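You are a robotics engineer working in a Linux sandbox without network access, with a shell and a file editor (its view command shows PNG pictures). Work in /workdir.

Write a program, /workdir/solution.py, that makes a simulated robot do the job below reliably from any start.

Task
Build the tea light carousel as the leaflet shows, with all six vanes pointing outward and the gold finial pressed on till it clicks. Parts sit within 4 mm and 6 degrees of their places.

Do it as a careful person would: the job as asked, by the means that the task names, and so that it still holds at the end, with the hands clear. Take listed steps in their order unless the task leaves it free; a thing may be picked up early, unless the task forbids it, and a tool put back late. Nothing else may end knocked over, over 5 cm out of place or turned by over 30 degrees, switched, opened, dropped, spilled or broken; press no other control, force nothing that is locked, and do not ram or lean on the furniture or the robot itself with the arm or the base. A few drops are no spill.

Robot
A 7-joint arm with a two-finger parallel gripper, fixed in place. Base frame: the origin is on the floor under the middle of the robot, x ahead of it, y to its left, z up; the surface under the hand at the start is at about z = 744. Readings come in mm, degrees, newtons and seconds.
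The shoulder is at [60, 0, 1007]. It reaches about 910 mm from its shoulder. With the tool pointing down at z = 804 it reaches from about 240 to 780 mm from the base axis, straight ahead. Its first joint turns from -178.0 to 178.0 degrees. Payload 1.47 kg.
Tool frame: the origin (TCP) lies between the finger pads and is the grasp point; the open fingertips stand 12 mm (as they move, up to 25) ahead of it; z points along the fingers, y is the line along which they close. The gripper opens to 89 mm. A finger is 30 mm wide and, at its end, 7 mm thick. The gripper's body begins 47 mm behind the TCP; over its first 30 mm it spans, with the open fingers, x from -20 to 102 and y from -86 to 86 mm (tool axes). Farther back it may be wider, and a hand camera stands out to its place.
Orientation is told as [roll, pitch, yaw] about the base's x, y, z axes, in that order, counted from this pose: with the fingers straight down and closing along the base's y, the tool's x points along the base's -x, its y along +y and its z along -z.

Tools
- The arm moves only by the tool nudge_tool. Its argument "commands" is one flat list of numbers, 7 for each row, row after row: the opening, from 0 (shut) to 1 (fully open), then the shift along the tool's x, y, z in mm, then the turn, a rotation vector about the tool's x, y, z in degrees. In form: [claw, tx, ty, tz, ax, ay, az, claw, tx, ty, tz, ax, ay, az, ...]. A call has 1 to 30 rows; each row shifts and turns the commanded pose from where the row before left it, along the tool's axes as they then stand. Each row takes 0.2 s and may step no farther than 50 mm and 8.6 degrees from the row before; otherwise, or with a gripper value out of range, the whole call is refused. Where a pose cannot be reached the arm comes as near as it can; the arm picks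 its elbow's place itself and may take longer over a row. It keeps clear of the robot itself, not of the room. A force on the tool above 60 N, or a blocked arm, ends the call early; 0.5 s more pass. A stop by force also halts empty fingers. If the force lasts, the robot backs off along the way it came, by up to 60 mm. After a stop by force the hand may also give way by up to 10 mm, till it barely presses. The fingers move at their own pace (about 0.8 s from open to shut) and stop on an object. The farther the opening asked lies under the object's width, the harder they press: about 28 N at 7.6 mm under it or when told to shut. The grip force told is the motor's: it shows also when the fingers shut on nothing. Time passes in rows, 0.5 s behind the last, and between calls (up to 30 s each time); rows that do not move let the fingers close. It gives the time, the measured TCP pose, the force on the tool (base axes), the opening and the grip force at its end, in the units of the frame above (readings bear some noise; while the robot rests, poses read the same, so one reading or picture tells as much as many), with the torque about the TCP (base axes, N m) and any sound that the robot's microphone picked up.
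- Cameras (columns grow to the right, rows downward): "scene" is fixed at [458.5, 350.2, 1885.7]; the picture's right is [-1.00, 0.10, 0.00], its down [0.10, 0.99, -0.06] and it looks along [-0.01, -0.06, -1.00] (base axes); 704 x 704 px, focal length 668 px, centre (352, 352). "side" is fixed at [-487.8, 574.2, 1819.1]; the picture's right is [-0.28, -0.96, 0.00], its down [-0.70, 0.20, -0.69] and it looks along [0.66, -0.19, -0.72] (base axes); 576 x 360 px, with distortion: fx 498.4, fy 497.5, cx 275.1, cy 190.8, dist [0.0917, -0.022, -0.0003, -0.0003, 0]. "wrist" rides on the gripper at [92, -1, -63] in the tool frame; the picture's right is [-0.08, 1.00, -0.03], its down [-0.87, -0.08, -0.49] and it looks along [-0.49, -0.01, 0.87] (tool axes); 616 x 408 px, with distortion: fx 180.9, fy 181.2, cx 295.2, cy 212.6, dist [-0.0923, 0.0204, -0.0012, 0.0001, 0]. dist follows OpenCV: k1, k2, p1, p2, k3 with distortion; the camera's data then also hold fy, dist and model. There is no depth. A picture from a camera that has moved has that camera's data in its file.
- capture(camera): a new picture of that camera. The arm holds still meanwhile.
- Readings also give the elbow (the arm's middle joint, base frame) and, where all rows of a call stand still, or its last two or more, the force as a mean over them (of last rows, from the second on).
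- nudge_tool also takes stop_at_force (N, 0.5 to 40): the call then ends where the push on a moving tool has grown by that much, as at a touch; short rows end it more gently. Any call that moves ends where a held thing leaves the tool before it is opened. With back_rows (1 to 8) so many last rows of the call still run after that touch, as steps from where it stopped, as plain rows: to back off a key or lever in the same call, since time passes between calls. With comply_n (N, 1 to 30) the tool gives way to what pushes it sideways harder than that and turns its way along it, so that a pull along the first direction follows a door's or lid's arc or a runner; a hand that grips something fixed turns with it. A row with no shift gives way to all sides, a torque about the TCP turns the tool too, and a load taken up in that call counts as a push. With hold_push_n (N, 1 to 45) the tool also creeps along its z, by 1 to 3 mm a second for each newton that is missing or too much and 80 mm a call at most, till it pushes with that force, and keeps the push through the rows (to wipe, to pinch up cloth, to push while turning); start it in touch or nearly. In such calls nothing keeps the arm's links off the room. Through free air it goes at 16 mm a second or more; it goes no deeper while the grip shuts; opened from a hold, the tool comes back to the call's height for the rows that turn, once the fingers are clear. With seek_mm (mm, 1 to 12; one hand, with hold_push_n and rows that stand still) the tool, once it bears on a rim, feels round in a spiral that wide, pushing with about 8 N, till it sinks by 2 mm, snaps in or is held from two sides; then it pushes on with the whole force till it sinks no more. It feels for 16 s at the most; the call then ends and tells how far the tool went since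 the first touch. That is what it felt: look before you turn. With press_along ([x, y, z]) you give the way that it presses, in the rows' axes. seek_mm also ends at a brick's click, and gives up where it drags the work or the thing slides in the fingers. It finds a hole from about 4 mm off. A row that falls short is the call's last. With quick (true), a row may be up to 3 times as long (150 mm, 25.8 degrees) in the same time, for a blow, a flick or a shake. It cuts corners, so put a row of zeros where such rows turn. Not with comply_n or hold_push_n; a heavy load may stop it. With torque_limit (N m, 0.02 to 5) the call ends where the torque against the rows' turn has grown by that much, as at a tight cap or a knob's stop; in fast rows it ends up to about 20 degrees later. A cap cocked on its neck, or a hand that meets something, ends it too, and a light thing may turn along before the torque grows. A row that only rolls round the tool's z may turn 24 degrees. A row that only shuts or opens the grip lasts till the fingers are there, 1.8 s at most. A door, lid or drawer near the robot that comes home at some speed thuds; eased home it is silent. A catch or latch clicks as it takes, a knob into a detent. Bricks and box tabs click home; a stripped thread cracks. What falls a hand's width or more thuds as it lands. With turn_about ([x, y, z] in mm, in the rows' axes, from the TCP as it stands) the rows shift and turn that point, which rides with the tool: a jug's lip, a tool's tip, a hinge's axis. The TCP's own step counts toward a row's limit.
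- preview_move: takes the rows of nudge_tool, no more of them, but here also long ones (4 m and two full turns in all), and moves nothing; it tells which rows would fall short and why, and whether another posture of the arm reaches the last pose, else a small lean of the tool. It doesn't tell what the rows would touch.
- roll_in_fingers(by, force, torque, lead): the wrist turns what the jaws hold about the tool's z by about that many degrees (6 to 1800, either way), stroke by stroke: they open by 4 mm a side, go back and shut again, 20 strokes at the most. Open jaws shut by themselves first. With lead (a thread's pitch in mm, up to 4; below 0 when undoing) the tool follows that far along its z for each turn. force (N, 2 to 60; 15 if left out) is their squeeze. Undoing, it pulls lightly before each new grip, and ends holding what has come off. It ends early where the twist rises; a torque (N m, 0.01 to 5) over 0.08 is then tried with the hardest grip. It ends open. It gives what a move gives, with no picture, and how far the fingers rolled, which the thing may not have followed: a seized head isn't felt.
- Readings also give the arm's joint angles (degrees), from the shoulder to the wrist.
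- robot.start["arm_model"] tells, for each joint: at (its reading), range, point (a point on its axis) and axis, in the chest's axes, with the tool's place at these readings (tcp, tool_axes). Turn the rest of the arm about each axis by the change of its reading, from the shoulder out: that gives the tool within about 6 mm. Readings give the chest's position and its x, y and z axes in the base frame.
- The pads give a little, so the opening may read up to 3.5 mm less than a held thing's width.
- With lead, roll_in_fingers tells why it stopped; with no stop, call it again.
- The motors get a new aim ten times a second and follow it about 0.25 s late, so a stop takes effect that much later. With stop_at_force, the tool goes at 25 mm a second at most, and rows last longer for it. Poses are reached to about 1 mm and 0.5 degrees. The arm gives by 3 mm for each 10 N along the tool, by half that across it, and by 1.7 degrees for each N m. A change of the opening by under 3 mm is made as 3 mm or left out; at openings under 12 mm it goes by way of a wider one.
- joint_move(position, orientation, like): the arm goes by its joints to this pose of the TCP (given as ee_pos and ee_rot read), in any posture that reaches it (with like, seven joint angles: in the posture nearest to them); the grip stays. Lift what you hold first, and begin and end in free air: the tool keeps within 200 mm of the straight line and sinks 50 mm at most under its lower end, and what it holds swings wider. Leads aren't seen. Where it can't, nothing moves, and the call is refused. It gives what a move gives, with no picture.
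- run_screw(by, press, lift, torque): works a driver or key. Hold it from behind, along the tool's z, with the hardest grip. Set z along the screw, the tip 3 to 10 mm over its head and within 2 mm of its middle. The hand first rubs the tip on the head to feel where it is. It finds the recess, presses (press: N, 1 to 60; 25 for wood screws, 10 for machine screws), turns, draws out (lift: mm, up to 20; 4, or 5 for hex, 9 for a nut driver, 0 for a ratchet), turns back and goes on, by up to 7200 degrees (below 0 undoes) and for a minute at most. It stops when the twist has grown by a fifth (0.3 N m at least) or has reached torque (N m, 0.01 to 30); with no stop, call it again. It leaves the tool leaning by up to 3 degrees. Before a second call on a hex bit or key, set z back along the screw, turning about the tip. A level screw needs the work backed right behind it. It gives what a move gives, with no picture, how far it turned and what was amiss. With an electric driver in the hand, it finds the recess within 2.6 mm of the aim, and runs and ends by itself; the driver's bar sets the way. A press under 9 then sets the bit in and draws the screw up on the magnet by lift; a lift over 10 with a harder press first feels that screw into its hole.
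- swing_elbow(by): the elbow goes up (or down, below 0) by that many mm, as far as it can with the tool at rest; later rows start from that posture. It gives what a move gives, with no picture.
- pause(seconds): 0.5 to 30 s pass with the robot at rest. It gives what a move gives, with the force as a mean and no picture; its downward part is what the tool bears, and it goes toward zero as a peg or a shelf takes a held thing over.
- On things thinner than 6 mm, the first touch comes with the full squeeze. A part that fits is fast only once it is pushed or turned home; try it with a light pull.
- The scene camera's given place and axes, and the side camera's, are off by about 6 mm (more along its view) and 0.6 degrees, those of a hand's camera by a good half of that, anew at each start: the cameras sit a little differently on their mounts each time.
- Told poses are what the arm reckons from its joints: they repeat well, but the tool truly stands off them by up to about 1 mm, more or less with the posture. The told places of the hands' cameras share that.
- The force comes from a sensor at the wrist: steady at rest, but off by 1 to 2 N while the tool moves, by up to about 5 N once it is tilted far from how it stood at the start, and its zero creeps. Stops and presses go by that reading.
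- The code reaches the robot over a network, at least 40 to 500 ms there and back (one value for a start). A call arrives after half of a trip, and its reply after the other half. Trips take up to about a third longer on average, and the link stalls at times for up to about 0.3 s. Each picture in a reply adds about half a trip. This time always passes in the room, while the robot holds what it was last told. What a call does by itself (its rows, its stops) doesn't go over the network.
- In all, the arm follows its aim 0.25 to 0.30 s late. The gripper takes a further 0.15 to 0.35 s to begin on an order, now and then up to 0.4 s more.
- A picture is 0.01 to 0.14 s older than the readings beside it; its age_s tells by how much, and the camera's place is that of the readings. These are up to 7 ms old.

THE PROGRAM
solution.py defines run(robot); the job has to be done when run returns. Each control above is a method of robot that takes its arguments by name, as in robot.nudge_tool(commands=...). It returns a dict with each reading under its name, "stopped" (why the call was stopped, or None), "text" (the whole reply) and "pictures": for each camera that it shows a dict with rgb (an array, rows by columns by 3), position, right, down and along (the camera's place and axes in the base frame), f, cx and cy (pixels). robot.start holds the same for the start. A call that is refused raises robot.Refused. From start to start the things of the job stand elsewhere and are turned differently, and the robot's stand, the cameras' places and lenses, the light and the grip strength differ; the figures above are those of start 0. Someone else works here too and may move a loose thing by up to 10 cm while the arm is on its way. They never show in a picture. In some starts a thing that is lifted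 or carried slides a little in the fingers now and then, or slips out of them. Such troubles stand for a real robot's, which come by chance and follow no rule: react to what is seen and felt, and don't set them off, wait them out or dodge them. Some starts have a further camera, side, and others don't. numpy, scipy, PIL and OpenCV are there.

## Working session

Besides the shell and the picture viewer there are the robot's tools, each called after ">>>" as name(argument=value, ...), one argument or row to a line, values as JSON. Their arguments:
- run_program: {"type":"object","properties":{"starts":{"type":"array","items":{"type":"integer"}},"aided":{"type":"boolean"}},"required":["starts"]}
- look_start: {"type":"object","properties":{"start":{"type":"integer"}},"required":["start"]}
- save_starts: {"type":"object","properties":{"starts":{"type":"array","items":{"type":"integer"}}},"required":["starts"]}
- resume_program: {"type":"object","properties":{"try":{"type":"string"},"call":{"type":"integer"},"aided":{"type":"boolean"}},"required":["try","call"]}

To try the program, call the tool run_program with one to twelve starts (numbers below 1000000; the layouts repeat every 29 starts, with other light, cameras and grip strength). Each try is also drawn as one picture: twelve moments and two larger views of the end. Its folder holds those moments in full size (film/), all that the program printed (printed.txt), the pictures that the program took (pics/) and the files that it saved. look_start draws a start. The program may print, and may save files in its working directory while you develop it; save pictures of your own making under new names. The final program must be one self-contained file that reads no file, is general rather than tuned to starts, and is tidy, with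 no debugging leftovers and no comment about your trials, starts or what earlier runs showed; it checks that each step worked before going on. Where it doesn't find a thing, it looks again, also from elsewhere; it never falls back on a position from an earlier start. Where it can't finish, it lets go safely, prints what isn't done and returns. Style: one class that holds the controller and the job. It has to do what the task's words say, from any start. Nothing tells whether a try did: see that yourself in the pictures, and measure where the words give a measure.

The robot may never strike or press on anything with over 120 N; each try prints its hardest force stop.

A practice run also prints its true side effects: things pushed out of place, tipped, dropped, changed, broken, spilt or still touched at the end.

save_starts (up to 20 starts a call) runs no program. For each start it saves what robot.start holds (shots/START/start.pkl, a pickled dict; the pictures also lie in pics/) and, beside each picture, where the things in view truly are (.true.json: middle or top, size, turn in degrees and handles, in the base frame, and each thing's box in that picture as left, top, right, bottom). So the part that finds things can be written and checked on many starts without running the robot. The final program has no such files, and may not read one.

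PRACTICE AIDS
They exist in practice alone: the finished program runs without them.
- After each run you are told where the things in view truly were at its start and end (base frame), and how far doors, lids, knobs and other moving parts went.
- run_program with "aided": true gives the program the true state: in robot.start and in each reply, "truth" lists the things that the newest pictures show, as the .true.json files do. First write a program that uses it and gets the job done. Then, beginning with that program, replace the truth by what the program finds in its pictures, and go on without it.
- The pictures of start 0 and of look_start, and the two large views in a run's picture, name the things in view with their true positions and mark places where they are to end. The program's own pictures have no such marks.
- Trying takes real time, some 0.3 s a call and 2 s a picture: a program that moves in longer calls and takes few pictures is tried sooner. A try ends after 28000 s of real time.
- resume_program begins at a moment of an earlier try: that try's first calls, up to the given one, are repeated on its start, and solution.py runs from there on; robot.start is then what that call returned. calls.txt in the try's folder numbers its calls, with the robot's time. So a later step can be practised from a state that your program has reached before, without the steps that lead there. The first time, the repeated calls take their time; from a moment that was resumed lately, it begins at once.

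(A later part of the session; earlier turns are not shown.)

>>> run_program(
  starts=[55,100,117,118,88,91,93,71,27,132,57,125],
)

```text
start 55: the program ran to its end; ended at 1850 s after 992 calls; force stops 0; side effects: carousel vane5 on the floor; picture: runs/043_start55/film.png
truly, at the start (base frame, mm): carousel base middle [514.0, 358.0, 759.0], turned -36.0 degrees; tea light middle [466.0, 179.0, 742.0], turned -68.0 degrees; tea light middle [556.0, 201.0, 742.0], turned 52.0 degrees; tea light middle [138.0, 382.0, 742.0], turned 40.0 degrees; tea light middle [533.0, 88.0, 742.0], turned -6.0 degrees; carousel spindle middle [674.0, 228.0, 838.0], turned -93.0 degrees; turntable middle [330.0, 228.0, 748.0], turned 151.0 degrees; fir tree middle [776.0, 306.0, 762.0], turned -119.0 degrees; fir tree middle [733.0, -11.0, 762.0], turned 176.0 degrees; fir tree middle [661.0, 111.0, 762.0], turned 83.0 degrees; fir tree middle [596.0, 50.0, 762.0], turned 112.0 degrees; vane hub middle [783.0, 122.0, 742.0], turned 52.0 degrees; wooden vane middle [50.0, 539.0, 742.0], turned 14.0 degrees; wooden vane middle [338.0, 769.0, 742.0], turned -119.0 degrees; wooden vane middle [167.0, 736.0, 742.0], turned 146.0 degrees; wooden vane middle [247.0, 424.0, 742.0], turned 38.0 degrees
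truly, at the end (base frame, mm): carousel base middle [514.0, 358.0, 759.0], turned -36.0 degrees; tea light middle [528.0, 278.0, 762.0], turned -108.0 degrees; tea light middle [594.0, 372.0, 762.0], turned 104.0 degrees; tea light middle [501.0, 438.0, 762.0], turned 38.0 degrees; tea light middle [434.0, 345.0, 762.0], turned 17.0 degrees; carousel spindle middle [515.0, 358.0, 852.0], turned -49.0 degrees; turntable middle [515.0, 358.0, 805.0], turned 82.0 degrees; fir tree middle [511.0, 326.0, 826.0], turned -37.0 degrees; fir tree middle [482.0, 363.0, 826.0], turned -116.0 degrees; fir tree middle [520.0, 391.0, 825.0], turned 48.0 degrees; fir tree middle [548.0, 354.0, 825.0], turned 179.0 degrees; vane hub middle [516.0, 359.0, 929.0], turned -69.0 degrees; wooden vane middle [493.0, 419.0, 937.0], turned 111.0 degrees; wooden vane middle [540.0, 299.0, 936.0], turned -69.0 degrees; wooden vane middle [580.0, 349.0, 934.0], turned -9.0 degrees; wooden vane middle [557.0, 410.0, 935.0], turned 51.0 degrees

start 100: the program ran to its end; ended at 1348 s after 697 calls; force stops 0; side effects: none; picture: runs/043_start100/film.png
truly, at the start (base frame, mm): carousel base middle [531.0, 353.0, 771.0], turned 45.0 degrees; tea light middle [764.0, -89.0, 755.0], turned 42.0 degrees; tea light middle [253.0, 456.0, 755.0], turned 98.0 degrees; tea light middle [706.0, 36.0, 755.0], turned 146.0 degrees; tea light middle [439.0, 182.0, 755.0], turned 135.0 degrees; carousel spindle middle [704.0, 236.0, 853.0], turned -100.0 degrees; turntable middle [279.0, 296.0, 760.0], turned 25.0 degrees; fir tree middle [476.0, 141.0, 775.0], turned -19.0 degrees; fir tree middle [656.0, 120.0, 775.0], turned -34.0 degrees; fir tree middle [650.0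, 171.0, 775.0], turned 54.0 degrees; fir tree middle [832.0, 286.0, 775.0], turned 23.0 degrees; vane hub middle [571.0, 73.0, 755.0], turned 140.0 degrees; wooden vane middle [177.0, 711.0, 754.0], turned 30.0 degrees; wooden vane middle [463.0, 527.0, 754.0], turned -88.0 degrees; wooden vane middle [335.0, 635.0, 754.0], turned 160.0 degrees; wooden vane middle [181.0, 395.0, 754.0], turned -48.0 degrees
truly, at the end (base frame, mm): carousel base middle [531.0, 353.0, 771.0], turned 45.0 degrees; tea light middle [447.0, 353.0, 774.0], turned 79.0 degrees; tea light middle [531.0, 437.0, 774.0], turned 140.0 degrees; tea light middle [530.0, 270.0, 774.0], turned 115.0 degrees; tea light middle [615.0, 352.0, 774.0], turned 178.0 degrees; carousel spindle middle [530.0, 353.0, 867.0], turned -113.0 degrees; turntable middle [531.0, 353.0, 819.0], turned 180.0 degrees; fir tree middle [565.0, 353.0, 840.0], turned 134.0 degrees; fir tree middle [531.0, 387.0, 840.0], turned 145.0 degrees; fir tree middle [530.0, 320.0, 840.0], turned 51.0 degrees; fir tree middle [497.0, 354.0, 840.0], turned 24.0 degrees; vane hub middle [531.0, 353.0, 946.0], turned 40.0 degrees; wooden vane middle [468.0, 376.0, 954.0], turned 160.0 degrees; wooden vane middle [519.0, 419.0, 954.0], turned 100.0 degrees; wooden vane middle [582.0, 396.0, 954.0], turned 40.0 degrees; wooden vane middle [480.0, 311.0, 954.0], turned -140.0 degrees

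start 117: the program ran to its end; ended at 1515 s after 699 calls; force stops 0; side effects: none; picture: runs/043_start117/film.png
truly, at the start (base frame, mm): carousel base middle [492.0, 111.0, 767.0], turned -98.0 degrees; tea light middle [298.0, -192.0, 750.0], turned -135.0 degrees; tea light middle [429.0, -369.0, 750.0], turned -98.0 degrees; tea light middle [421.0, -276.0, 750.0], turned -154.0 degrees; tea light middle [601.0, -405.0, 750.0], turned -43.0 degrees; carousel spindle middle [449.0, -111.0, 849.0], turned -30.0 degrees; turntable middle [387.0, 374.0, 756.0], turned 145.0 degrees; fir tree middle [703.0, 152.0, 771.0], turned -23.0 degrees; fir tree middle [645.0, 85.0, 771.0], turned -85.0 degrees; fir tree middle [342.0, -288.0, 771.0], turned -164.0 degrees; fir tree middle [505.0, -294.0, 771.0], turned -105.0 degrees; vane hub middle [625.0, 605.0, 750.0], turned 86.0 degrees; wooden vane middle [665.0, 256.0, 749.0], turned 72.0 degrees; wooden vane middle [407.0, 571.0, 749.0], turned 118.0 degrees; wooden vane middle [608.0, 455.0, 756.0], turned 80.0 degrees; wooden vane middle [345.0, 194.0, 749.0], turned -86.0 degrees
truly, at the end (base frame, mm): carousel base middle [492.0, 111.0, 767.0], turned -98.0 degrees; tea light middle [559.0, 160.0, 770.0], turned -25.0 degrees; tea light middle [442.0, 178.0, 770.0], turned -164.0 degrees; tea light middle [542.0, 43.0, 770.0], turned -120.0 degrees; tea light middle [425.0, 61.0, 770.0], turned 87.0 degrees; carousel spindle middle [492.0, 111.0, 863.0], turned -76.0 degrees; turntable middle [492.0, 111.0, 815.0], turned 156.0 degrees; fir tree middle [461.0, 126.0, 836.0], turned -126.0 degrees; fir tree middle [524.0, 98.0, 836.0], turned 173.0 degrees; fir tree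 middle [507.0, 143.0, 835.0], turned -72.0 degrees; fir tree middle [479.0, 81.0, 836.0], turned 95.0 degrees; vane hub middle [493.0, 112.0, 942.0], turned 68.0 degrees; wooden vane middle [517.0, 174.0, 949.0], turned 68.0 degrees; wooden vane middle [468.0, 51.0, 950.0], turned -112.0 degrees; wooden vane middle [452.0, 165.0, 949.0], turned 128.0 degrees; wooden vane middle [558.0, 122.0, 949.0], turned 8.0 degrees

start 118: the program ran to its end; ended at 1306 s after 638 calls; force stops 0; side effects: none; picture: runs/043_start118/film.png
truly, at the start (base frame, mm): carousel base middle [518.0, -104.0, 768.0], turned 119.0 degrees; tea light middle [581.0, -396.0, 752.0], turned -168.0 degrees; tea light middle [327.0, -212.0, 752.0], turned -51.0 degrees; tea light middle [575.0, -538.0, 752.0], turned 161.0 degrees; tea light middle [318.0, -388.0, 752.0], turned -121.0 degrees; carousel spindle middle [538.0, -311.0, 847.0], turned 167.0 degrees; turntable middle [286.0, -23.0, 758.0], turned 46.0 degrees; fir tree middle [362.0, -348.0, 772.0], turned 120.0 degrees; fir tree middle [312.0, -142.0, 772.0], turned 123.0 degrees; fir tree middle [431.0, -349.0, 772.0], turned -55.0 degrees; fir tree middle [375.0, -573.0, 772.0], turned 130.0 degrees; vane hub middle [328.0, 189.0, 752.0], turned 131.0 degrees; wooden vane middle [366.0, 99.0, 751.0], turned 161.0 degrees; wooden vane middle [324.0, 318.0, 751.0], turned 124.0 degrees; wooden vane middle [436.0, 435.0, 751.0], turned 90.0 degrees; wooden vane middle [605.0, 227.0, 751.0], turned -77.0 degrees
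truly, at the end (base frame, mm): carousel base middle [518.0, -104.0, 768.0], turned 119.0 degrees; tea light middle [496.0, -181.0, 771.0], turned -94.0 degrees; tea light middle [595.0, -126.0, 771.0], turned 36.0 degrees; tea light middle [441.0, -82.0, 771.0], turned -107.0 degrees; tea light middle [540.0, -26.0, 771.0], turned -169.0 degrees; carousel spindle middle [519.0, -103.0, 860.0], turned 142.0 degrees; turntable middle [519.0, -103.0, 814.0], turned -60.0 degrees; fir tree middle [535.0, -132.0, 834.0], turned 85.0 degrees; fir tree middle [548.0, -87.0, 834.0], turned -137.0 degrees; fir tree middle [503.0, -75.0, 834.0], turned 122.0 degrees; fir tree middle [491.0, -119.0, 835.0], turned 158.0 degrees; vane hub middle [521.0, -103.0, 936.0], turned -47.0 degrees; wooden vane middle [459.0, -118.0, 945.0], turned -167.0 degrees; wooden vane middle [539.0, -42.0, 944.0], turned 73.0 degrees; wooden vane middle [502.0, -164.0, 944.0], turned -107.0 degrees; wooden vane middle [583.0, -88.0, 943.0], turned 13.0 degrees

start 88: the program ran to its end; ended at 1379 s after 723 calls; force stops 0; side effects: none; picture: runs/043_start88/film.png
truly, at the start (base frame, mm): carousel base middle [492.0, 111.0, 767.0], turned -98.0 degrees; tea light middle [298.0, -192.0, 750.0], turned -135.0 degrees; tea light middle [429.0, -369.0, 750.0], turned -98.0 degrees; tea light middle [421.0, -276.0, 750.0], turned -154.0 degrees; tea light middle [601.0, -405.0, 750.0], turned -43.0 degrees; carousel spindle middle [449.0, -111.0, 849.0], turned -30.0 degrees; turntable middle [387.0, 374.0, 756.0], turned 145.0 degrees; fir tree middle [703.0, 152.0, 771.0], turned -23.0 degrees; fir tree middle [663.0, 102.0, 771.0], turned -75.0 degrees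; fir tree middle [342.0, -288.0, 771.0], turned -164.0 degrees; fir tree middle [505.0, -294.0, 771.0], turned -105.0 degrees; vane hub middle [625.0, 605.0, 750.0], turned 86.0 degrees; wooden vane middle [665.0, 255.0, 749.0], turned 72.0 degrees; wooden vane middle [410.0, 572.0, 749.0], turned 120.0 degrees; wooden vane middle [606.0, 454.0, 755.0], turned 77.0 degrees; wooden vane middle [343.0, 193.0, 749.0], turned -83.0 degrees
truly, at the end (base frame, mm): carousel base middle [492.0, 111.0, 767.0], turned -98.0 degrees; tea light middle [559.0, 160.0, 770.0], turned -67.0 degrees; tea light middle [443.0, 177.0, 770.0], turned -133.0 degrees; tea light middle [542.0, 43.0, 770.0], turned -133.0 degrees; tea light middle [426.0, 61.0, 770.0], turned 40.0 degrees; carousel spindle middle [492.0, 110.0, 863.0], turned -64.0 degrees; turntable middle [492.0, 110.0, 815.0], turned 52.0 degrees; fir tree middle [471.0, 83.0, 835.0], turned 92.0 degrees; fir tree middle [519.0, 89.0, 835.0], turned -2.0 degrees; fir tree middle [513.0, 137.0, 836.0], turned -75.0 degrees; fir tree middle [465.0, 131.0, 836.0], turned -23.0 degrees; vane hub middle [493.0, 109.0, 942.0], turned 68.0 degrees; wooden vane middle [518.0, 171.0, 950.0], turned 68.0 degrees; wooden vane middle [558.0, 118.0, 950.0], turned 8.0 degrees; wooden vane middle [452.0, 162.0, 950.0], turned 128.0 degrees; wooden vane middle [467.0, 48.0, 949.0], turned -112.0 degrees

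start 91: the program ran to its end; ended at 1192 s after 621 calls; force stops 0; side effects: none; picture: runs/043_start91/film.png
truly, at the start (base frame, mm): carousel base middle [595.0, 297.0, 755.0], turned -50.0 degrees; tea light middle [708.0, 19.0, 738.0], turned 155.0 degrees; tea light middle [301.0, 267.0, 738.0], turned 11.0 degrees; tea light middle [781.0, -103.0, 738.0], turned 23.0 degrees; tea light middle [371.0, 223.0, 738.0], turned 124.0 degrees; carousel spindle middle [642.0, 141.0, 837.0], turned -31.0 degrees; turntable middle [270.0, 366.0, 744.0], turned -26.0 degrees; fir tree middle [778.0, 188.0, 759.0], turned 85.0 degrees; fir tree middle [494.0, -21.0, 759.0], turned -60.0 degrees; fir tree middle [584.0, -18.0, 759.0], turned -98.0 degrees; fir tree middle [416.0, 75.0, 759.0], turned -173.0 degrees; vane hub middle [434.0, 263.0, 738.0], turned 150.0 degrees; wooden vane middle [412.0, 632.0, 737.0], turned 74.0 degrees; wooden vane middle [123.0, 577.0, 737.0], turned -68.0 degrees; wooden vane middle [272.0, 752.0, 737.0], turned 72.0 degrees; wooden vane middle [237.0, 500.0, 737.0], turned 33.0 degrees
truly, at the end (base frame, mm): carousel base middle [595.0, 297.0, 755.0], turned -50.0 degrees; tea light middle [588.0, 214.0, 758.0], turned 164.0 degrees; tea light middle [678.0, 291.0, 758.0], turned 83.0 degrees; tea light middle [511.0, 304.0, 758.0], turned -31.0 degrees; tea light middle [602.0, 381.0, 758.0], turned 165.0 degrees; carousel spindle middle [594.0, 297.0, 851.0], turned -24.0 degrees; turntable middle [594.0, 297.0, 803.0], turned -110.0 degrees; fir tree middle [606.0, 329.0, 824.0], turned -83.0 degrees; fir tree middle [626.0, 285.0, 824.0], turned 173.0 degrees; fir tree middle [582.0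, 264.0, 824.0], turned 178.0 degrees; fir tree middle [562.0, 308.0, 824.0], turned 2.0 degrees; vane hub middle [594.0, 296.0, 931.0], turned 147.0 degrees; wooden vane middle [653.0, 327.0, 939.0], turned 27.0 degrees; wooden vane middle [597.0, 363.0, 939.0], turned 87.0 degrees; wooden vane middle [535.0, 266.0, 938.0], turned -153.0 degrees; wooden vane middle [650.0, 260.0, 939.0], turned -33.0 degrees

start 93: the program ran to its end; ended at 1532 s after 706 calls; force stops 0; side effects: none; picture: runs/043_start93/film.png
truly, at the start (base frame, mm): carousel base middle [495.0, 78.0, 764.0], turned -79.0 degrees; tea light middle [444.0, -261.0, 748.0], turned -9.0 degrees; tea light middle [381.0, -187.0, 748.0], turned -73.0 degrees; tea light middle [352.0, -97.0, 748.0], turned 45.0 degrees; tea light middle [632.0, -342.0, 748.0], turned -64.0 degrees; carousel spindle middle [572.0, -147.0, 842.0], turned -48.0 degrees; turntable middle [324.0, 248.0, 753.0], turned 151.0 degrees; fir tree middle [676.0, -185.0, 767.0], turned -83.0 degrees; fir tree middle [680.0, -12.0, 767.0], turned 68.0 degrees; fir tree middle [628.0, 92.0, 767.0], turned 133.0 degrees; fir tree middle [462.0, -391.0, 767.0], turned -117.0 degrees; vane hub middle [305.0, -312.0, 748.0], turned 54.0 degrees; wooden vane middle [679.0, 392.0, 747.0], turned -64.0 degrees; wooden vane middle [491.0, 606.0, 747.0], turned 131.0 degrees; wooden vane middle [557.0, 390.0, 765.0], turned 0.0 degrees; wooden vane middle [567.0, 296.0, 747.0], turned 103.0 degrees
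truly, at the end (base frame, mm): carousel base middle [495.0, 79.0, 764.0], turned -79.0 degrees; tea light middle [451.0, 13.0, 766.0], turned -44.0 degrees; tea light middle [539.0, 145.0, 766.0], turned -119.0 degrees; tea light middle [561.0, 35.0, 766.0], turned 118.0 degrees; tea light middle [429.0, 123.0, 766.0], turned -31.0 degrees; carousel spindle middle [495.0, 78.0, 855.0], turned -36.0 degrees; turntable middle [495.0, 78.0, 809.0], turned 146.0 degrees; fir tree middle [469.0, 96.0, 829.0], turned 170.0 degrees; fir tree middle [477.0, 52.0, 829.0], turned -147.0 degrees; fir tree middle [522.0, 60.0, 829.0], turned 23.0 degrees; fir tree middle [513.0, 105.0, 829.0], turned -41.0 degrees; vane hub middle [495.0, 78.0, 930.0], turned -165.0 degrees; wooden vane middle [512.0, 139.0, 937.0], turned 75.0 degrees; wooden vane middle [556.0, 94.0, 937.0], turned 15.0 degrees; wooden vane middle [434.0, 62.0, 937.0], turned -165.0 degrees; wooden vane middle [478.0, 17.0, 937.0], turned -105.0 degrees

start 71: the program ran to its end; ended at 1246 s after 672 calls; force stops 0; side effects: none; picture: runs/043_start71/film.png
truly, at the start (base frame, mm): carousel base middle [531.0, 353.0, 771.0], turned 45.0 degrees; tea light middle [764.0, -89.0, 755.0], turned 42.0 degrees; tea light middle [253.0, 456.0, 755.0], turned 98.0 degrees; tea light middle [706.0, 36.0, 755.0], turned 146.0 degrees; tea light middle [439.0, 182.0, 755.0], turned 135.0 degrees; carousel spindle middle [704.0, 236.0, 853.0], turned -100.0 degrees; turntable middle [279.0, 296.0, 760.0], turned 25.0 degrees; fir tree middle [476.0, 141.0, 775.0], turned -19.0 degrees; fir tree middle [656.0, 120.0, 775.0], turned -34.0 degrees; fir tree middle [650.0, 171.0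, 775.0], turned 54.0 degrees; fir tree middle [832.0, 286.0, 775.0], turned 23.0 degrees; vane hub middle [571.0, 73.0, 755.0], turned 140.0 degrees; wooden vane middle [176.0, 715.0, 754.0], turned 32.0 degrees; wooden vane middle [465.0, 527.0, 754.0], turned -81.0 degrees; wooden vane middle [334.0, 634.0, 754.0], turned 160.0 degrees; wooden vane middle [177.0, 394.0, 754.0], turned -48.0 degrees
truly, at the end (base frame, mm): carousel base middle [531.0, 353.0, 771.0], turned 45.0 degrees; tea light middle [447.0, 353.0, 774.0], turned 56.0 degrees; tea light middle [531.0, 436.0, 774.0], turned 125.0 degrees; tea light middle [531.0, 269.0, 774.0], turned -136.0 degrees; tea light middle [614.0, 353.0, 774.0], turned 177.0 degrees; carousel spindle middle [531.0, 353.0, 867.0], turned -113.0 degrees; turntable middle [531.0, 353.0, 819.0], turned 78.0 degrees; fir tree middle [564.0, 346.0, 840.0], turned -165.0 degrees; fir tree middle [538.0, 386.0, 840.0], turned 136.0 degrees; fir tree middle [498.0, 361.0, 840.0], turned -65.0 degrees; fir tree middle [524.0, 320.0, 840.0], turned 115.0 degrees; vane hub middle [531.0, 353.0, 946.0], turned -101.0 degrees; wooden vane middle [545.0, 418.0, 954.0], turned 79.0 degrees; wooden vane middle [581.0, 309.0, 954.0], turned -41.0 degrees; wooden vane middle [594.0, 374.0, 954.0], turned 19.0 degrees; wooden vane middle [518.0, 288.0, 954.0], turned -101.0 degrees

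start 27: the program ran to its end; ended at 1183 s after 618 calls; force stops 0; side effects: none; picture: runs/043_start27/film.png
truly, at the start (base frame, mm): carousel base middle [555.0, 281.0, 768.0], turned 41.0 degrees; tea light middle [740.0, 159.0, 752.0], turned -168.0 degrees; tea light middle [704.0, -116.0, 752.0], turned -141.0 degrees; tea light middle [765.0, -80.0, 752.0], turned -31.0 degrees; tea light middle [566.0, 9.0, 752.0], turned 44.0 degrees; carousel spindle middle [678.0, 42.0, 848.0], turned -109.0 degrees; turntable middle [281.0, 239.0, 758.0], turned -153.0 degrees; fir tree middle [802.0, 113.0, 772.0], turned 89.0 degrees; fir tree middle [479.0, 8.0, 772.0], turned -22.0 degrees; fir tree middle [529.0, -36.0, 772.0], turned -120.0 degrees; fir tree middle [664.0, 146.0, 772.0], turned -29.0 degrees; vane hub middle [225.0, 317.0, 752.0], turned -71.0 degrees; wooden vane middle [438.0, 568.0, 751.0], turned -103.0 degrees; wooden vane middle [164.0, 624.0, 751.0], turned 27.0 degrees; wooden vane middle [97.0, 435.0, 751.0], turned -164.0 degrees; wooden vane middle [262.0, 412.0, 751.0], turned -72.0 degrees
truly, at the end (base frame, mm): carousel base middle [555.0, 281.0, 768.0], turned 41.0 degrees; tea light middle [550.0, 200.0, 771.0], turned -179.0 degrees; tea light middle [560.0, 362.0, 771.0], turned -166.0 degrees; tea light middle [474.0, 287.0, 771.0], turned -65.0 degrees; tea light middle [636.0, 276.0, 771.0], turned -142.0 degrees; carousel spindle middle [555.0, 281.0, 862.0], turned -93.0 degrees; turntable middle [555.0, 281.0, 815.0], turned -13.0 degrees; fir tree middle [523.0, 288.0, 835.0], turned 111.0 degrees; fir tree middle [588.0, 274.0, 835.0], turned -126.0 degrees; fir tree middle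 [548.0, 248.0, 836.0], turned 167.0 degrees; fir tree middle [562.0, 313.0, 835.0], turned -26.0 degrees; vane hub middle [555.0, 281.0, 939.0], turned -170.0 degrees; wooden vane middle [577.0, 342.0, 947.0], turned 70.0 degrees; wooden vane middle [533.0, 220.0, 947.0], turned -110.0 degrees; wooden vane middle [513.0, 331.0, 947.0], turned 130.0 degrees; wooden vane middle [491.0, 270.0, 947.0], turned -170.0 degrees

start 132: the program ran to its end; ended at 1210 s after 617 calls; force stops 0; side effects: none; picture: runs/043_start132/film.png
truly, at the start (base frame, mm): carousel base middle [419.0, 192.0, 768.0], turned -96.0 degrees; tea light middle [549.0, -286.0, 752.0], turned -97.0 degrees; tea light middle [538.0, -92.0, 752.0], turned 157.0 degrees; tea light middle [235.0, 260.0, 752.0], turned -47.0 degrees; tea light middle [603.0, 145.0, 752.0], turned 152.0 degrees; carousel spindle middle [499.0, 47.0, 848.0], turned 163.0 degrees; turntable middle [245.0, 377.0, 758.0], turned 176.0 degrees; fir tree middle [339.0, -73.0, 772.0], turned 169.0 degrees; fir tree middle [760.0, -137.0, 772.0], turned -174.0 degrees; fir tree middle [276.0, -2.0, 772.0], turned -50.0 degrees; fir tree middle [458.0, -224.0, 772.0], turned -46.0 degrees; vane hub middle [471.0, -104.0, 752.0], turned -51.0 degrees; wooden vane middle [666.0, 472.0, 751.0], turned -23.0 degrees; wooden vane middle [524.0, 577.0, 751.0], turned 70.0 degrees; wooden vane middle [339.0, 714.0, 751.0], turned 113.0 degrees; wooden vane middle [447.0, 439.0, 770.0], turned 7.0 degrees
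truly, at the end (base frame, mm): carousel base middle [419.0, 192.0, 768.0], turned -96.0 degrees; tea light middle [356.0, 140.0, 771.0], turned -100.0 degrees; tea light middle [470.0, 130.0, 771.0], turned -147.0 degrees; tea light middle [482.0, 244.0, 771.0], turned 55.0 degrees; tea light middle [367.0, 255.0, 771.0], turned 159.0 degrees; carousel spindle middle [419.0, 192.0, 861.0], turned 156.0 degrees; turntable middle [419.0, 192.0, 815.0], turned 160.0 degrees; fir tree middle [450.0, 181.0, 835.0], turned 90.0 degrees; fir tree middle [408.0, 161.0, 835.0], turned -148.0 degrees; fir tree middle [430.0, 224.0, 835.0], turned -7.0 degrees; fir tree middle [388.0, 203.0, 835.0], turned 131.0 degrees; vane hub middle [419.0, 193.0, 938.0], turned 41.0 degrees; wooden vane middle [370.0, 151.0, 947.0], turned -139.0 degrees; wooden vane middle [431.0, 129.0, 946.0], turned -79.0 degrees; wooden vane middle [468.0, 235.0, 946.0], turned 41.0 degrees; wooden vane middle [480.0, 171.0, 946.0], turned -19.0 degrees

start 57: the program ran to its end; ended at 1447 s after 666 calls; force stops 0; side effects: none; picture: runs/043_start57/film.png
truly, at the start (base frame, mm): carousel base middle [390.0, 366.0, 757.0], turned -54.0 degrees; tea light middle [672.0, 11.0, 741.0], turned 91.0 degrees; tea light middle [616.0, 36.0, 741.0], turned -166.0 degrees; tea light middle [34.0, 542.0, 741.0], turned -153.0 degrees; tea light middle [578.0, 410.0, 741.0], turned -171.0 degrees; carousel spindle middle [547.0, 222.0, 836.0], turned -66.0 degrees; turntable middle [290.0, 204.0, 747.0], turned -33.0 degrees; fir tree middle [574.0, 96.0, 761.0], turned 38.0 degrees; fir tree middle [630.0, 188.0, 761.0], turned 161.0 degrees; fir tree middle [560.0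, -31.0, 761.0], turned 91.0 degrees; fir tree middle [729.0, 182.0, 761.0], turned -172.0 degrees; vane hub middle [436.0, 134.0, 741.0], turned 28.0 degrees; wooden vane middle [167.0, 742.0, 741.0], turned 96.0 degrees; wooden vane middle [104.0, 502.0, 740.0], turned 50.0 degrees; wooden vane middle [-55.0, 666.0, 740.0], turned -155.0 degrees; wooden vane middle [247.0, 599.0, 740.0], turned 85.0 degrees
truly, at the end (base frame, mm): carousel base middle [390.0, 366.0, 757.0], turned -54.0 degrees; tea light middle [312.0, 379.0, 760.0], turned 162.0 degrees; tea light middle [470.0, 354.0, 760.0], turned 127.0 degrees; tea light middle [403.0, 446.0, 760.0], turned -44.0 degrees; tea light middle [377.0, 287.0, 760.0], turned 177.0 degrees; carousel spindle middle [391.0, 367.0, 849.0], turned -99.0 degrees; turntable middle [391.0, 367.0, 803.0], turned 93.0 degrees; fir tree middle [389.0, 400.0, 823.0], turned 135.0 degrees; fir tree middle [393.0, 335.0, 823.0], turned -1.0 degrees; fir tree middle [424.0, 369.0, 823.0], turned 49.0 degrees; fir tree middle [359.0, 365.0, 823.0], turned 100.0 degrees; vane hub middle [392.0, 368.0, 924.0], turned -24.0 degrees; wooden vane middle [443.0, 405.0, 931.0], turned 36.0 degrees; wooden vane middle [385.0, 431.0, 932.0], turned 96.0 degrees; wooden vane middle [399.0, 305.0, 933.0], turned -84.0 degrees; wooden vane middle [450.0, 342.0, 932.0], turned -24.0 degrees

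start 125: the program ran to its end; ended at 1370 s after 719 calls; force stops 0; side effects: none; picture: runs/043_start125/film.png
truly, at the start (base frame, mm): carousel base middle [532.0, -116.0, 754.0], turned 75.0 degrees; tea light middle [350.0, -168.0, 739.0], turned 33.0 degrees; tea light middle [327.0, -385.0, 739.0], turned -79.0 degrees; tea light middle [586.0, -527.0, 739.0], turned -110.0 degrees; tea light middle [600.0, -256.0, 739.0], turned -118.0 degrees; carousel spindle middle [470.0, -274.0, 833.0], turned -49.0 degrees; turntable middle [354.0, -70.0, 744.0], turned -17.0 degrees; fir tree middle [543.0, -371.0, 758.0], turned -162.0 degrees; fir tree middle [332.0, -297.0, 758.0], turned -116.0 degrees; fir tree middle [564.0, -418.0, 758.0], turned 113.0 degrees; fir tree middle [757.0, -440.0, 758.0], turned -64.0 degrees; vane hub middle [299.0, 158.0, 739.0], turned 101.0 degrees; wooden vane middle [521.0, 385.0, 738.0], turned -114.0 degrees; wooden vane middle [370.0, 388.0, 738.0], turned 109.0 degrees; wooden vane middle [362.0, 213.0, 738.0], turned 168.0 degrees; wooden vane middle [602.0, 164.0, 738.0], turned 41.0 degrees
truly, at the end (base frame, mm): carousel base middle [532.0, -116.0, 754.0], turned 75.0 degrees; tea light middle [572.0, -185.0, 757.0], turned 89.0 degrees; tea light middle [493.0, -46.0, 757.0], turned -104.0 degrees; tea light middle [463.0, -156.0, 757.0], turned 172.0 degrees; tea light middle [602.0, -77.0, 757.0], turned -62.0 degrees; carousel spindle middle [532.0, -116.0, 846.0], turned 55.0 degrees; turntable middle [532.0, -116.0, 800.0], turned 117.0 degrees; fir tree middle [547.0, -145.0, 820.0], turned 104.0 degrees; fir tree middle [561.0, -101.0, 820.0], turned -58.0 degrees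; fir tree middle [518.0, -87.0, 820.0], turned 8.0 degrees; fir tree middle [503.0, -130.0, 820.0], turned -9.0 degrees; vane hub middle [532.0, -116.0, 921.0], turned -177.0 degrees; wooden vane middle [596.0, -113.0, 929.0], turned 3.0 degrees; wooden vane middle [498.0, -62.0, 929.0], turned 123.0 degrees; wooden vane middle [562.0, -59.0, 929.0], turned 63.0 degrees; wooden vane middle [503.0, -172.0, 929.0], turned -117.0 degrees
```

```bash
cd /workdir && dev/q 043 2>&1 | head -150
```

```text
## 043_start100
tree  ! 224 left the tool [] [0.4, -0.3, 0.0]
tree 262 travel [-4. 68. 47. 44. -1. 95. 72.] planned [11. 62. 7. 43. 32. 99. 60.]
fini 403 NOT ALONGSIDE
vane 438 PD; vane 493 PD; vane 547 PD; vane 626 NOT ALONGSIDE
vane 680 lean [ 2.58 2.62 190.6 ]
vane 694 lean [ 0.12 0.97 190.44]
vane END None cpu 197 real 1462
## 043_start117
tea tea light (1 to go): the fingers missed the tea light.
tree 334 recognise tree {} True 0.57 [703. 152. 742.] [ 0.28 -0.29 -0.08] 1.0
vane 481 PD; vane 623 PD; vane 639 PD; vane 650 recognise vane {} True 0.94 [ 533. -263. 761.] [22.71 0.73 0.02] 0.86
vane 682 lean [ 3.66 1.89 191.44]
vane 696 lean [ 0.6 1.83 191.57]
vane END None cpu 223 real 1614
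## 043_start118
tree 320 feel False off [-0.79 0.27 6.23] F [-0.3, 0.5, -0.3]
vane 564 PD; vane 607 lean [ 3.19 0.39 184.16]
vane 621 lean [ 2.58 0.87 183.89]
vane 635 lean [ 2.36 0.33 184.12]
vane END None cpu 180 real 1428
## 043_start125
tea  ! 108 left the tool ['heard: thud'] [-0.2, 0.1, 0.3]
tea 124 ADOPT build_in True
vane 423 inhand False [ 0.01 1.22 -0.04] [-3.9 1.08 0.59]
vane  ! 424 left the tool [] [-0.1, 0.6, -0.4]
vane 452 PD; vane 566 PD; vane 579 recognise vane {} True 0.923 [ 413. -412. 749.] [22.86 -2.93 0.43] 0.86
vane 644 recognise vane {} True 0.44 [375. 36. 749.] [-0.05 -0.12 0.01] 0.86
vane 647 recognise vane {} False 0.29 [375. 36. 749.] [0. 0. 0.] 0.86
vane vane (1 to go): a vane is not where it was seen.
vane 659 travel [-39. -31. 22. 173. 63. 29. -24.] planned [-78. -55. 61. 171. 85. 62. -35.]
vane 666 NOT ALONGSIDE
vane 687 lean [ 3.57 -1.44 183.11]
vane 701 lean [ 3.19 -0.81 183.03]
vane 715 lean [ 0.48 -0.19 183.08]
vane END None cpu 231 real 1519
## 043_start132
vane 406 PD; vane 600 lean [ 2.72 0.03 186.3 ]
vane 614 lean [ 0.49 0.7 186.43]
vane END None cpu 183 real 1361
## 043_start27
tree 319 feel False off [0.16 1.22 7.8 ] F [-1.6, -0.2, 0.5]
tree 320 feel False off [0.16 0.92 6.2 ] F [-0.5, -0.6, -0.4]
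fini 366 NOT ALONGSIDE
vane 436 PD; vane 543 inhand False [ 0.47 0.41 -1.23] [0. 2.33 0.02]
vane 544 PD; vane 615 lean [ 0.07 0.29 186.44]
vane END None cpu 184 real 1344
## 043_start55
tea 135 seat 0.75 [0.94 0.4 2.22] [1. 0.99 0.08]
turn turntable (1 to go): a turntable is not where it was seen.
turn 198 feel False off [0.28 0.48 6.32] F [-1.3, -0.9, 0.0]
tree  ! 246 left the tool [] [-0.2, -0.5, -0.1]
tree 259 recognise tree {} True 0.43 [689. 128. 748.] [ 0.58 -0.47 -0.01] -0.15
tree 265 PD; tree 325 feel False off [0.41 0.48 6.12] F [0.0, -0.7, -0.2]
fini 412 PD; vane 468 PD; vane vane (6 to go): the fingers missed the vane.
vane 503 recognise vane {} True 1.09 [208. 724. 753.] [ 5.63 14.18 -1.19] 0.86
vane 541 PD; vane 544 feel False off [-0.33 0.37 5.88] F [0.1, -0.3, -0.3]
vane  ! 591 ['heard: thud'] [0.5, -0.3, -0.5]
vane vane (4 to go): the fingers missed the vane.
vane 609 recognise vane {} False 0.19 [193. 589. 766.] [0. 0. 0.] 0.999
vane vane (4 to go): a vane is not where it was seen.
vane 659 recognise vane {} False 0.28 [171. 599. 766.] [0. 0. 0.] 0.999
vane vane (3 to go): a vane is not where it was seen.
vane 679 recognise vane {} True 0.44 [492. 362. 760.] [ -26.43 -13.42 -182.25] 0.17
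vane 679 TURN vane -23.76
vane 702 recognise vane {} True 0.54 [483. 364. 760.] [-8.68 1.33 -0. ] 0.17
vane 702 DRAG [483.26 363.73 760.5 ]
vane vane (3 to go): the vane cannot be reached.
vane 751 recognise vane {} False 0.23 [171. 597. 766.] [0. 0. 0.] 0.999
vane vane (2 to go): a vane is not where it was seen.
vane 771 recognise vane {} False 0.25 [201. 580. 766.] [0. 0. 0.] 0.999
vane vane (2 to go): a vane is not where it was seen.
vane 839 recognise vane {} False 0.1 [788. 333. 742.] [0. 0. 0.] 0.17
vane vane (1 to go): a vane is not where it was seen.
vane 857 recognise vane {} False 0.18 [206. 576. 766.] [0. 0. 0.] 0.999
vane vane (1 to go): a vane is not where it was seen.
vane 880 recognise vane {} False 0.1 [229. 468. 742.] [0. 0. 0.] -0.97
vane vane (1 to go): a vane is not where it was seen.
vane 899 recognise vane {} False 0.3 [149. 641. 753.] [0. 0. 0.] 0.86
vane vane (1 to go): a vane is not where it was seen.
vane 919 recognise vane {} False 0.1 [131. 668. 743.] [0. 0. 0.] -0.68
vane vane (1 to go): a vane is not where it was seen.
vane vane (1 to go): the vane cannot be reached.
vane 950 recognise vane {} False 0.23 [166. 630. 753.] [0. 0. 0.] 0.86
vane vane (1 to go): a vane is not where it was seen.
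vane 966 recognise vane {} False 0.3 [499. 366. 943.] [0. 0. 0.] 1.0
vane vane (1 to go): a vane is not where it was seen.
vane 981 recognise vane {} False 0.33 [129. 326. 742.] [0. 0. 0.] 0.17
vane vane (1 to go): a vane is not where it was seen.
vane Not done: vane (1 to go) and the steps after it.
vane END vane (1 to go) cpu 316 real 1878
## 043_start57
fini finial (1 to go): a vane is not where it was seen.
vane 514 PD; vane 559 recognise vane {} True 1.06 [520. 78. 751.] [ -7.07 -11.97 -0.01] 0.86
vane 621 lean [ 1.52 2.94 181.96]
vane 635 lean [ 1.82 2.54 182.43]
vane 649 lean [ 1.71 2.08 181.86]
vane 663 lean [ 1.87 1.62 182.27]
vane END None cpu 183 real 1503
## 043_start71
tea  ! 93 left the tool [] [0.3, 0.3, -0.5]
vane 429 PD; vane 451 PD; vane 655 lean [ 1.49 2.9 191.1 ]
vane 669 lean [ 0.77 0.37 190.87]
vane END None cpu 195 real 1412
## 043_start88
tree 228 bearer [0.24 0.01 0.19] [ 0.06 0.57 -5.06] tilt [ 0.61 -0.17] [0.77 0.81]
tree 325 bearer [-0.53 -0.13 -0.06] [ 0.59 -0.15 -4.42] tilt [ 0.12 -0.19] [0.74 0.73]
vane 412 PD; vane vane (6 to go): a vane is not where it was seen.
vane 447 PD; vane 461 DRAG [596.02 408.58 763.17]
vane 478 DRAG [602.13 506.43 760.79]
vane 494 DRAG [606.47 504.7 758.83]
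vane 515 PD; vane 655 NOT ALONGSIDE
vane 677 recognise vane {} True 1.05 [ 528. -247. 761.] [21.38 5.82 0.01] 0.86
vane 706 lean [ 2.09 0.94 191.53]
vane 720 lean [ 0.71 -0.73 191.45]
vane END None cpu 272 real 1613
## 043_start91
fini 371 PD; vane 424 PD; vane 503 NOT ALONGSIDE
vane 618 lean [ -0.64 -0.99 192.06]
vane END None cpu 179 real 1351
## 043_start93
turn 191 feel False off [1.31 0.38 5.5 ] F [-1.5, -1.0, 0.0]
hub  ! 345 left the tool [] [0.5, -0.3, 0.4]
hub hub (1 to go): the arm did not get through (left the tool; the commanded pose is now the measured one).
vane 459 PD; vane 475 PD; vane  ! 496 left the tool [] [-0.4, -0.1, 0.1]
vane 644 PD; vane 657 recognise vane {} True 0.79 [374. 416. 759.] [-6.25 25.54 1.19] 0.87
vane 690 lean [ 2.79 0.55 181.41]
vane 703 lean [ -0.24 -0.38 181.96]
vane END None cpu 208 real 1601
```

```bash
cd /workdir && ls runs | grep 043 && cat dev/w && cat dev/q && cat dev/x && cat dev/t16.py
```

```text
043_start100
043_start117
043_start118
043_start125
043_start132
043_start27
043_start55
043_start57
043_start71
043_start88
043_start91
043_start93
#!/usr/bin/env python3
# w run start from to : prints between call numbers
import sys,re,glob
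r,s,a,b=sys.argv[1:5];n=0
for l in open(glob.glob(f'/workdir/runs/{int(r):03d}_start{s}')[0]+'/printed.txt'):
    m=re.match(r'(?:  ! )?(\d+) ',l);n=int(m.group(1)) if m else n
    if int(a)<=n<=int(b) and l.strip() and 'touch []' not in l: print(re.sub(r'^(\d+) \d+s',r'\1',re.sub(' +',' ',l.strip()))[:160])
#!/usr/bin/env python3
# short digest of runs: q [run numbers]
import sys,glob,re
ds=sorted(glob.glob('/workdir/runs/%s*'%(sys.argv[1] if sys.argv[1:] else sorted(glob.glob('/workdir/runs/*'))[-1].split('/')[-1][:3])))
for d in ds:
    print('##',d.split('/')[-1]);part=''
    for l in open(d+'/printed.txt'):
        l=re.sub(r' +',' ',l.rstrip());l=re.sub(r'^(\d+) \d+s',r'\1',l);w=l.split()
        if not w: continue
        nums=[float(x) for x in re.findall(r'-?\d+\.?\d*',l)];k=w[1] if len(w)>1 and w[0].isdigit() else w[0]
        if k=='=====': part=w[2][:4];continue
        if k=='!' and 'touch []' in l: continue
        if k=='sight' and nums[1]>0.55 or k=='fingers' and 'F' in l or k=='survey' and '{}' in l: continue
        if k=='plan' and w[2]=='True': continue
        if k=='recognise' and 'True' in l and nums[1]>0.6 and abs(nums[5])+abs(nums[6])<16: continue
        if k=='feel' and ('True' in l or abs(nums[3])<3.5): continue
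        if k=='inhand' and 'False' in l and max(map(abs,nums[1:7]))<2 and (len(nums)<8 or nums[-1]>0.4): continue
        if k=='inhand' and max(map(abs,nums[1:4]))<1.2 and max(map(abs,nums[4:7]))<5 and (len(nums)<8 or nums[-1]>0.35): continue
        if k=='REFUSED' and 'no way' in l or k=='feel' and part=='fini' and nums[3]<9: continue
        if k=='calibrated': l=l[:45]
        if k=='bearer' and max(map(abs,nums[1:7]))<2.5 and max(nums[9:])>0.5: continue
        if k=='seat' and nums[1]>0.5 and max(map(abs,nums[2:5]))<1.8 and max(map(abs,nums[5:8]))<3.3: continue
        if k=='plan' or k=='calibrated' or k=='!' and 'snap' in l or 'left the fingers' in l: continue
        if k=='seat' and nums[1]>0.4 and max(map(abs,nums[2:5]))<2.2 and max(map(abs,nums[5:8]))<5.5: continue
        if k=='bearer' and max(map(abs,nums[1:7]))<4 and max(nums[9:])>0.5: continue
        if k=='inhand' and 'True' in l and nums[-1]>0.45: continue
        if k=='feel' and -9<nums[3]<-5: continue
        if k=='recognise' and 'reach' in l: continue
        if k=='!' and 'SIMDROP' in l: print(part,w[1],'DROP',l.split('z ')[1].split()[0],end='; ');continue
        if k=='PUTDOWN': print(part,w[0],'PD',end='; ');continue
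        print(part,re.sub(r'stopped in row \d+: the held thing ','',l)[:150])
#!/bin/bash
cd /workdir; export OMP_NUM_THREADS=1
python3 -c "exec(open('/workdir/dev/tl.py').read())
$1"
# where did slipped parts land
import re
rows=[]
for d in sorted(glob.glob('/workdir/runs/0*')):
    r=int(d.split('/')[-1][:3]);s=int(d.split('start')[-1].split('_')[0]) if re.search(r'start\d+$',d) else None
    if s is None or r<15 or not os.path.exists(d+'/log.pkl'): continue
    txt=open(d+'/printed.txt').read()
    ev=[(int(m.group(1)),m.group(2),'thud' in m.group(0)) for m in re.finditer(r'! (\d+) (stopped in row \d+: the held thing left|SIMDROP z -?\d+).*',txt)]
    if not ev: continue
    try: R=Run((r,s))
    except Exception as e: continue
    N=sorted(R.L)
    for n,what,thud in ev:
        b=[k for k in N if k<n and R.L[k].get('after',{}).get('held') is not None]
        a=[k for k in N if k>n and R.L[k]['cam']=='scene']
        if not b or not a: continue
        B=R.L[b[-1]]['after'];A=R.L[a[0]]['after'];name=B['things'][B['held']][0];p0=B['things'][B['held']][1][0]
        old=[t[1][0] for i,t in enumerate(B['things']) if t[0]==name and i!=B['held']]
        new=[t[1] for t in A['things'] if t[0]==name and all(np.linalg.norm(t[1][0]-o)>15 for o in old)]
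        base=[t[1][0] for t in B['things'] if t[0]=='base'][0]
        rad=lambda p:round(np.hypot(p[0]-60,p[1]))
        rows.append((name,r,s,n,what.replace('stopped in ','').split(':')[0],'thud' if thud else '',rad(p0),rad(base),[(rad(p),round(np.hypot(*(p-p0)[:2])),round(np.hypot(*(p-base)[:2]))) for p,_ in new]))
for x in sorted(rows):
    if 'SIM' not in x[4]: print(*x)
sim=[x for x in rows if 'SIM' in x[4]];print(len(sim))
for x in sim:
    if not x[-1] or x[-1][0][0]>max(x[6],x[7])+60: print(*x)
```

```bash
cd /workdir && dev/w 43 55 440 625 | cut -c1-170
```

```text
440 feel True off [ 0.08 0.32 -0.7 ] F [0.4, -0.4, 0.1]
441 bearer [ 0.1 -0.04 -0.08] [ 0.09 -0.11 0.22] tilt [-0.43 0.19] [0.73 0.66 0.67]
442 feel True off [ 0.65 -0.08 -0.57] F [0.6, -0.5, -0.1]
443 fingers 24.05 24.0 0.0 F [0.4, -0.4, 0.1]
448 bearer [0.14 0.77 0.23] [-0.13 0.27 -1. ] tilt [-0.16 0.33] [0.51 0.55]
448 seat 0.63 [0.18 0.45 1.48] [ 0.33 -0.16 -0.98]
452 feel False off [0.59 0.06 7.73] F [0.2, -0.4, 0.9]
! 455 ['heard: snap'] [-0.1, -0.5, 25.3]
456 ===== vane
456 plan True inf cpu 0.1
456 plan False 17.16 az 63 z [ 0.3 0.53 -0.79] gc 9.6 cpu 0.3
462 recognise vane {} True 0.998 [360. 808. 753.] [ 0.63 -2.94 1.91] 0.86
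462 plan True inf cpu 0.0
462 plan False 28.61 az 61 z [ 0.34 0.62 -0.71] gc 23.7 SWING 0 cpu 0.4
465 feel True off [-0.28 -0.06 0.24] F [0.4, -0.3, -0.1]
466 fingers 0.0 10.8 27.4 F [0.3, -0.7, 0.8]
468 PUTDOWN
472 feel True off [-0.13 1.15 0.65] F [0.5, -0.3, 0.0]
473 fingers 44.8 44.5 0.0 F [0.5, -0.4, 0.1]
474 ===== vane
474 plan True 9.93 az 154 z [ 0.28 0.58 -0.76] gc 2.3 cpu 1.2
482 recognise vane {} True 0.956 [203. 710. 753.] [ 0.05 -3.08 1.95] 0.86
482 plan True 5.03 az 146 z [ 0.35 0.24 -0.91] gc 2.8 cpu 2.6
484 recognise vane {} True 0.983 [203. 710. 753.] [-0.15 -0. 0.03] 0.86
484 plan True 4.96 az 146 z [ 0.35 0.24 -0.91] gc 2.8 cpu 2.4
487 feel True off [-0.39 -0.49 0.21] F [0.4, -0.3, -0.1]
488 fingers 0.0 0.0 22.8 F [0.5, -0.3, -0.1]
489 fingers 18.46 18.8 0.1 F [0.5, -0.3, -0.1]
vane (6 to go): the fingers missed the vane.
490 feel True off [-0.32 0.2 0.48] F [0.3, -0.2, -0.4]
495 survey {}
495 ===== vane
495 plan True 5.74 az 146 z [ 0.36 0.25 -0.9 ] gc 2.8 cpu 2.6
503 recognise vane {} True 1.09 [208. 724. 753.] [ 5.63 14.18 -1.19] 0.86
503 plan True 4.62 az 154 z [ 0.31 0.28 -0.91] gc 2.8 cpu 2.4
506 feel True off [ 0.49 -0.48 0.74] F [0.1, -0.5, -0.3]
507 fingers 0.0 10.5 28.2 F [1.2, -0.2, 1.5]
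508 inhand False [ 1.19 0.62 -0.07] [-3.91 0.37 0.16]
518 bearer [ 0.8 -0.29 0.94] [ 0.21 -0.13 0.53] tilt [-0.29 0.11] [0.77 0.79]
520 feel True off [0.22 0.05 0.12] F [0.1, -0.4, -0.4]
521 bearer [-0. 0.02 -0.04] [0.03 0.04 0.06] tilt [-0.25 0.08] [0.76 0.8 0.8 ]
522 feel True off [0.15 0.36 1.63] F [0.3, 0.0, 1.3]
523 fingers 16.46 16.5 0.1 F [0.1, -0.3, -0.3]
528 bearer [ 2.14 0.74 -0.4 ] [-0.01 1.02 0.65] tilt [0.78 0.09] [0.78 0.74]
528 seat 0.81 [ 0.44 0.14 -0.34] [-0.08 4.09 0.17]
528 ===== vane
528 plan True inf cpu 0.0
528 plan False 6.58 az -66 z [-0.06 0.17 -0.98] gc 5.0 cpu 0.4
535 recognise vane {} True 1.01 [331. 656. 753.] [-0.04 -1.96 0.03] 0.86
535 plan True inf cpu 0.0
535 plan False 6.31 az -65 z [-0.06 0.16 -0.98] gc 5.0 cpu 0.5
538 feel True off [-0.48 0.21 -0.1 ] F [0.2, -0.2, -0.2]
539 fingers 0.0 14.5 28.6 F [0.2, -0.2, -0.1]
540 inhand False [0.16 0.7 0.26] [-0.17 0.02 -0.31]
541 PUTDOWN
544 feel False off [-0.33 0.37 5.88] F [0.1, -0.3, -0.3]
545 fingers 48.6 48.0 0.0 F [0.2, -0.1, -0.5]
546 ===== vane
546 plan True 6.92 az 11 z [-0.22 -0.46 -0.86] gc 2.9 cpu 1.1
554 recognise vane {} True 1.09 [ 7. 530. 753.] [1.21 0.02 0.02] 0.86
554 plan True 6.81 az 11 z [-0.22 -0.46 -0.86] gc 2.9 cpu 1.3
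557 feel True off [-0.53 0.47 0.01] F [0.4, 0.0, -0.5]
558 fingers 0.0 10.8 27.6 F [0.4, 0.0, -0.3]
559 inhand False [0.03 0.77 0.31] [-3.59 0.77 0.48]
567 inhand True [ 0.3 -0.36 -0.53] [0.4 0.04 0.02] [-0.22 0.11] 0.73
569 inhand False [-0.04 0.15 0.21] [-1.19 -0.18 0.03] [-0.03 -0. ] 0.73
569 bearer [-0.49 0.05 0.42] [-0.21 0.13 2.46] tilt [0.89 0.34] [0.72 0.7 ]
571 feel True off [ 0.32 -0.33 -0.55] F [0.6, -0.3, -0.6]
572 bearer [ 0.07 0.07 -0.11] [0.05 0.12 0.42] tilt [1.01 0.3 ] [0.69 0.7 0.72]
573 feel True off [0.7 0.93 1.52] F [-0.1, -0.1, 2.6]
574 fingers 16.46 16.5 0.0 F [0.4, 0.0, -0.5]
579 bearer [-0.68 0.8 -0.22] [-0.68 0.03 -2.13] tilt [1.06 0.95] [0.7 0.72]
579 seat 0.71 [ 0.22 -0.28 0.13] [-1.15 3.21 -0.12]
579 ===== vane
579 plan True 8.9 az 15 z [-0.05 -0.42 -0.91] gc 2.8 cpu 1.6
586 recognise vane {} True 1.03 [511. 151. 753.] [-0.18 -0.17 0.05] 0.86
586 plan True 8.53 az 16 z [-0.04 -0.42 -0.91] gc 2.8 cpu 1.7
589 feel True off [-0.65 0.3 -0.29] F [0.4, 0.0, -0.4]
590 fingers 0.0 0.0 23.1 F [0.4, -0.3, -0.3]
! 591 ['heard: thud'] [0.5, -0.3, -0.5]
591 fingers 18.46 18.8 0.0 F [0.5, -0.3, -0.5]
vane (4 to go): the fingers missed the vane.
592 feel True off [-0.2 0.27 0.29] F [0.4, -0.2, -0.6]
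602 survey {}
602 ===== vane
602 plan True 8.27 az -47 z [-0.02 0.03 -1. ] gc 2.4 cpu 1.0
609 recognise vane {} False 0.19 [193. 589. 766.] [0. 0. 0.] 0.999
vane (4 to go): a vane is not where it was seen.
610 feel True off [-0.65 0.31 0.48] F [0.5, -0.1, -0.7]
621 survey {}
621 ===== vane
621 plan True 11.0 az -31 z [-0.34 -0.25 -0.91] gc 2.8 cpu 1.7
```

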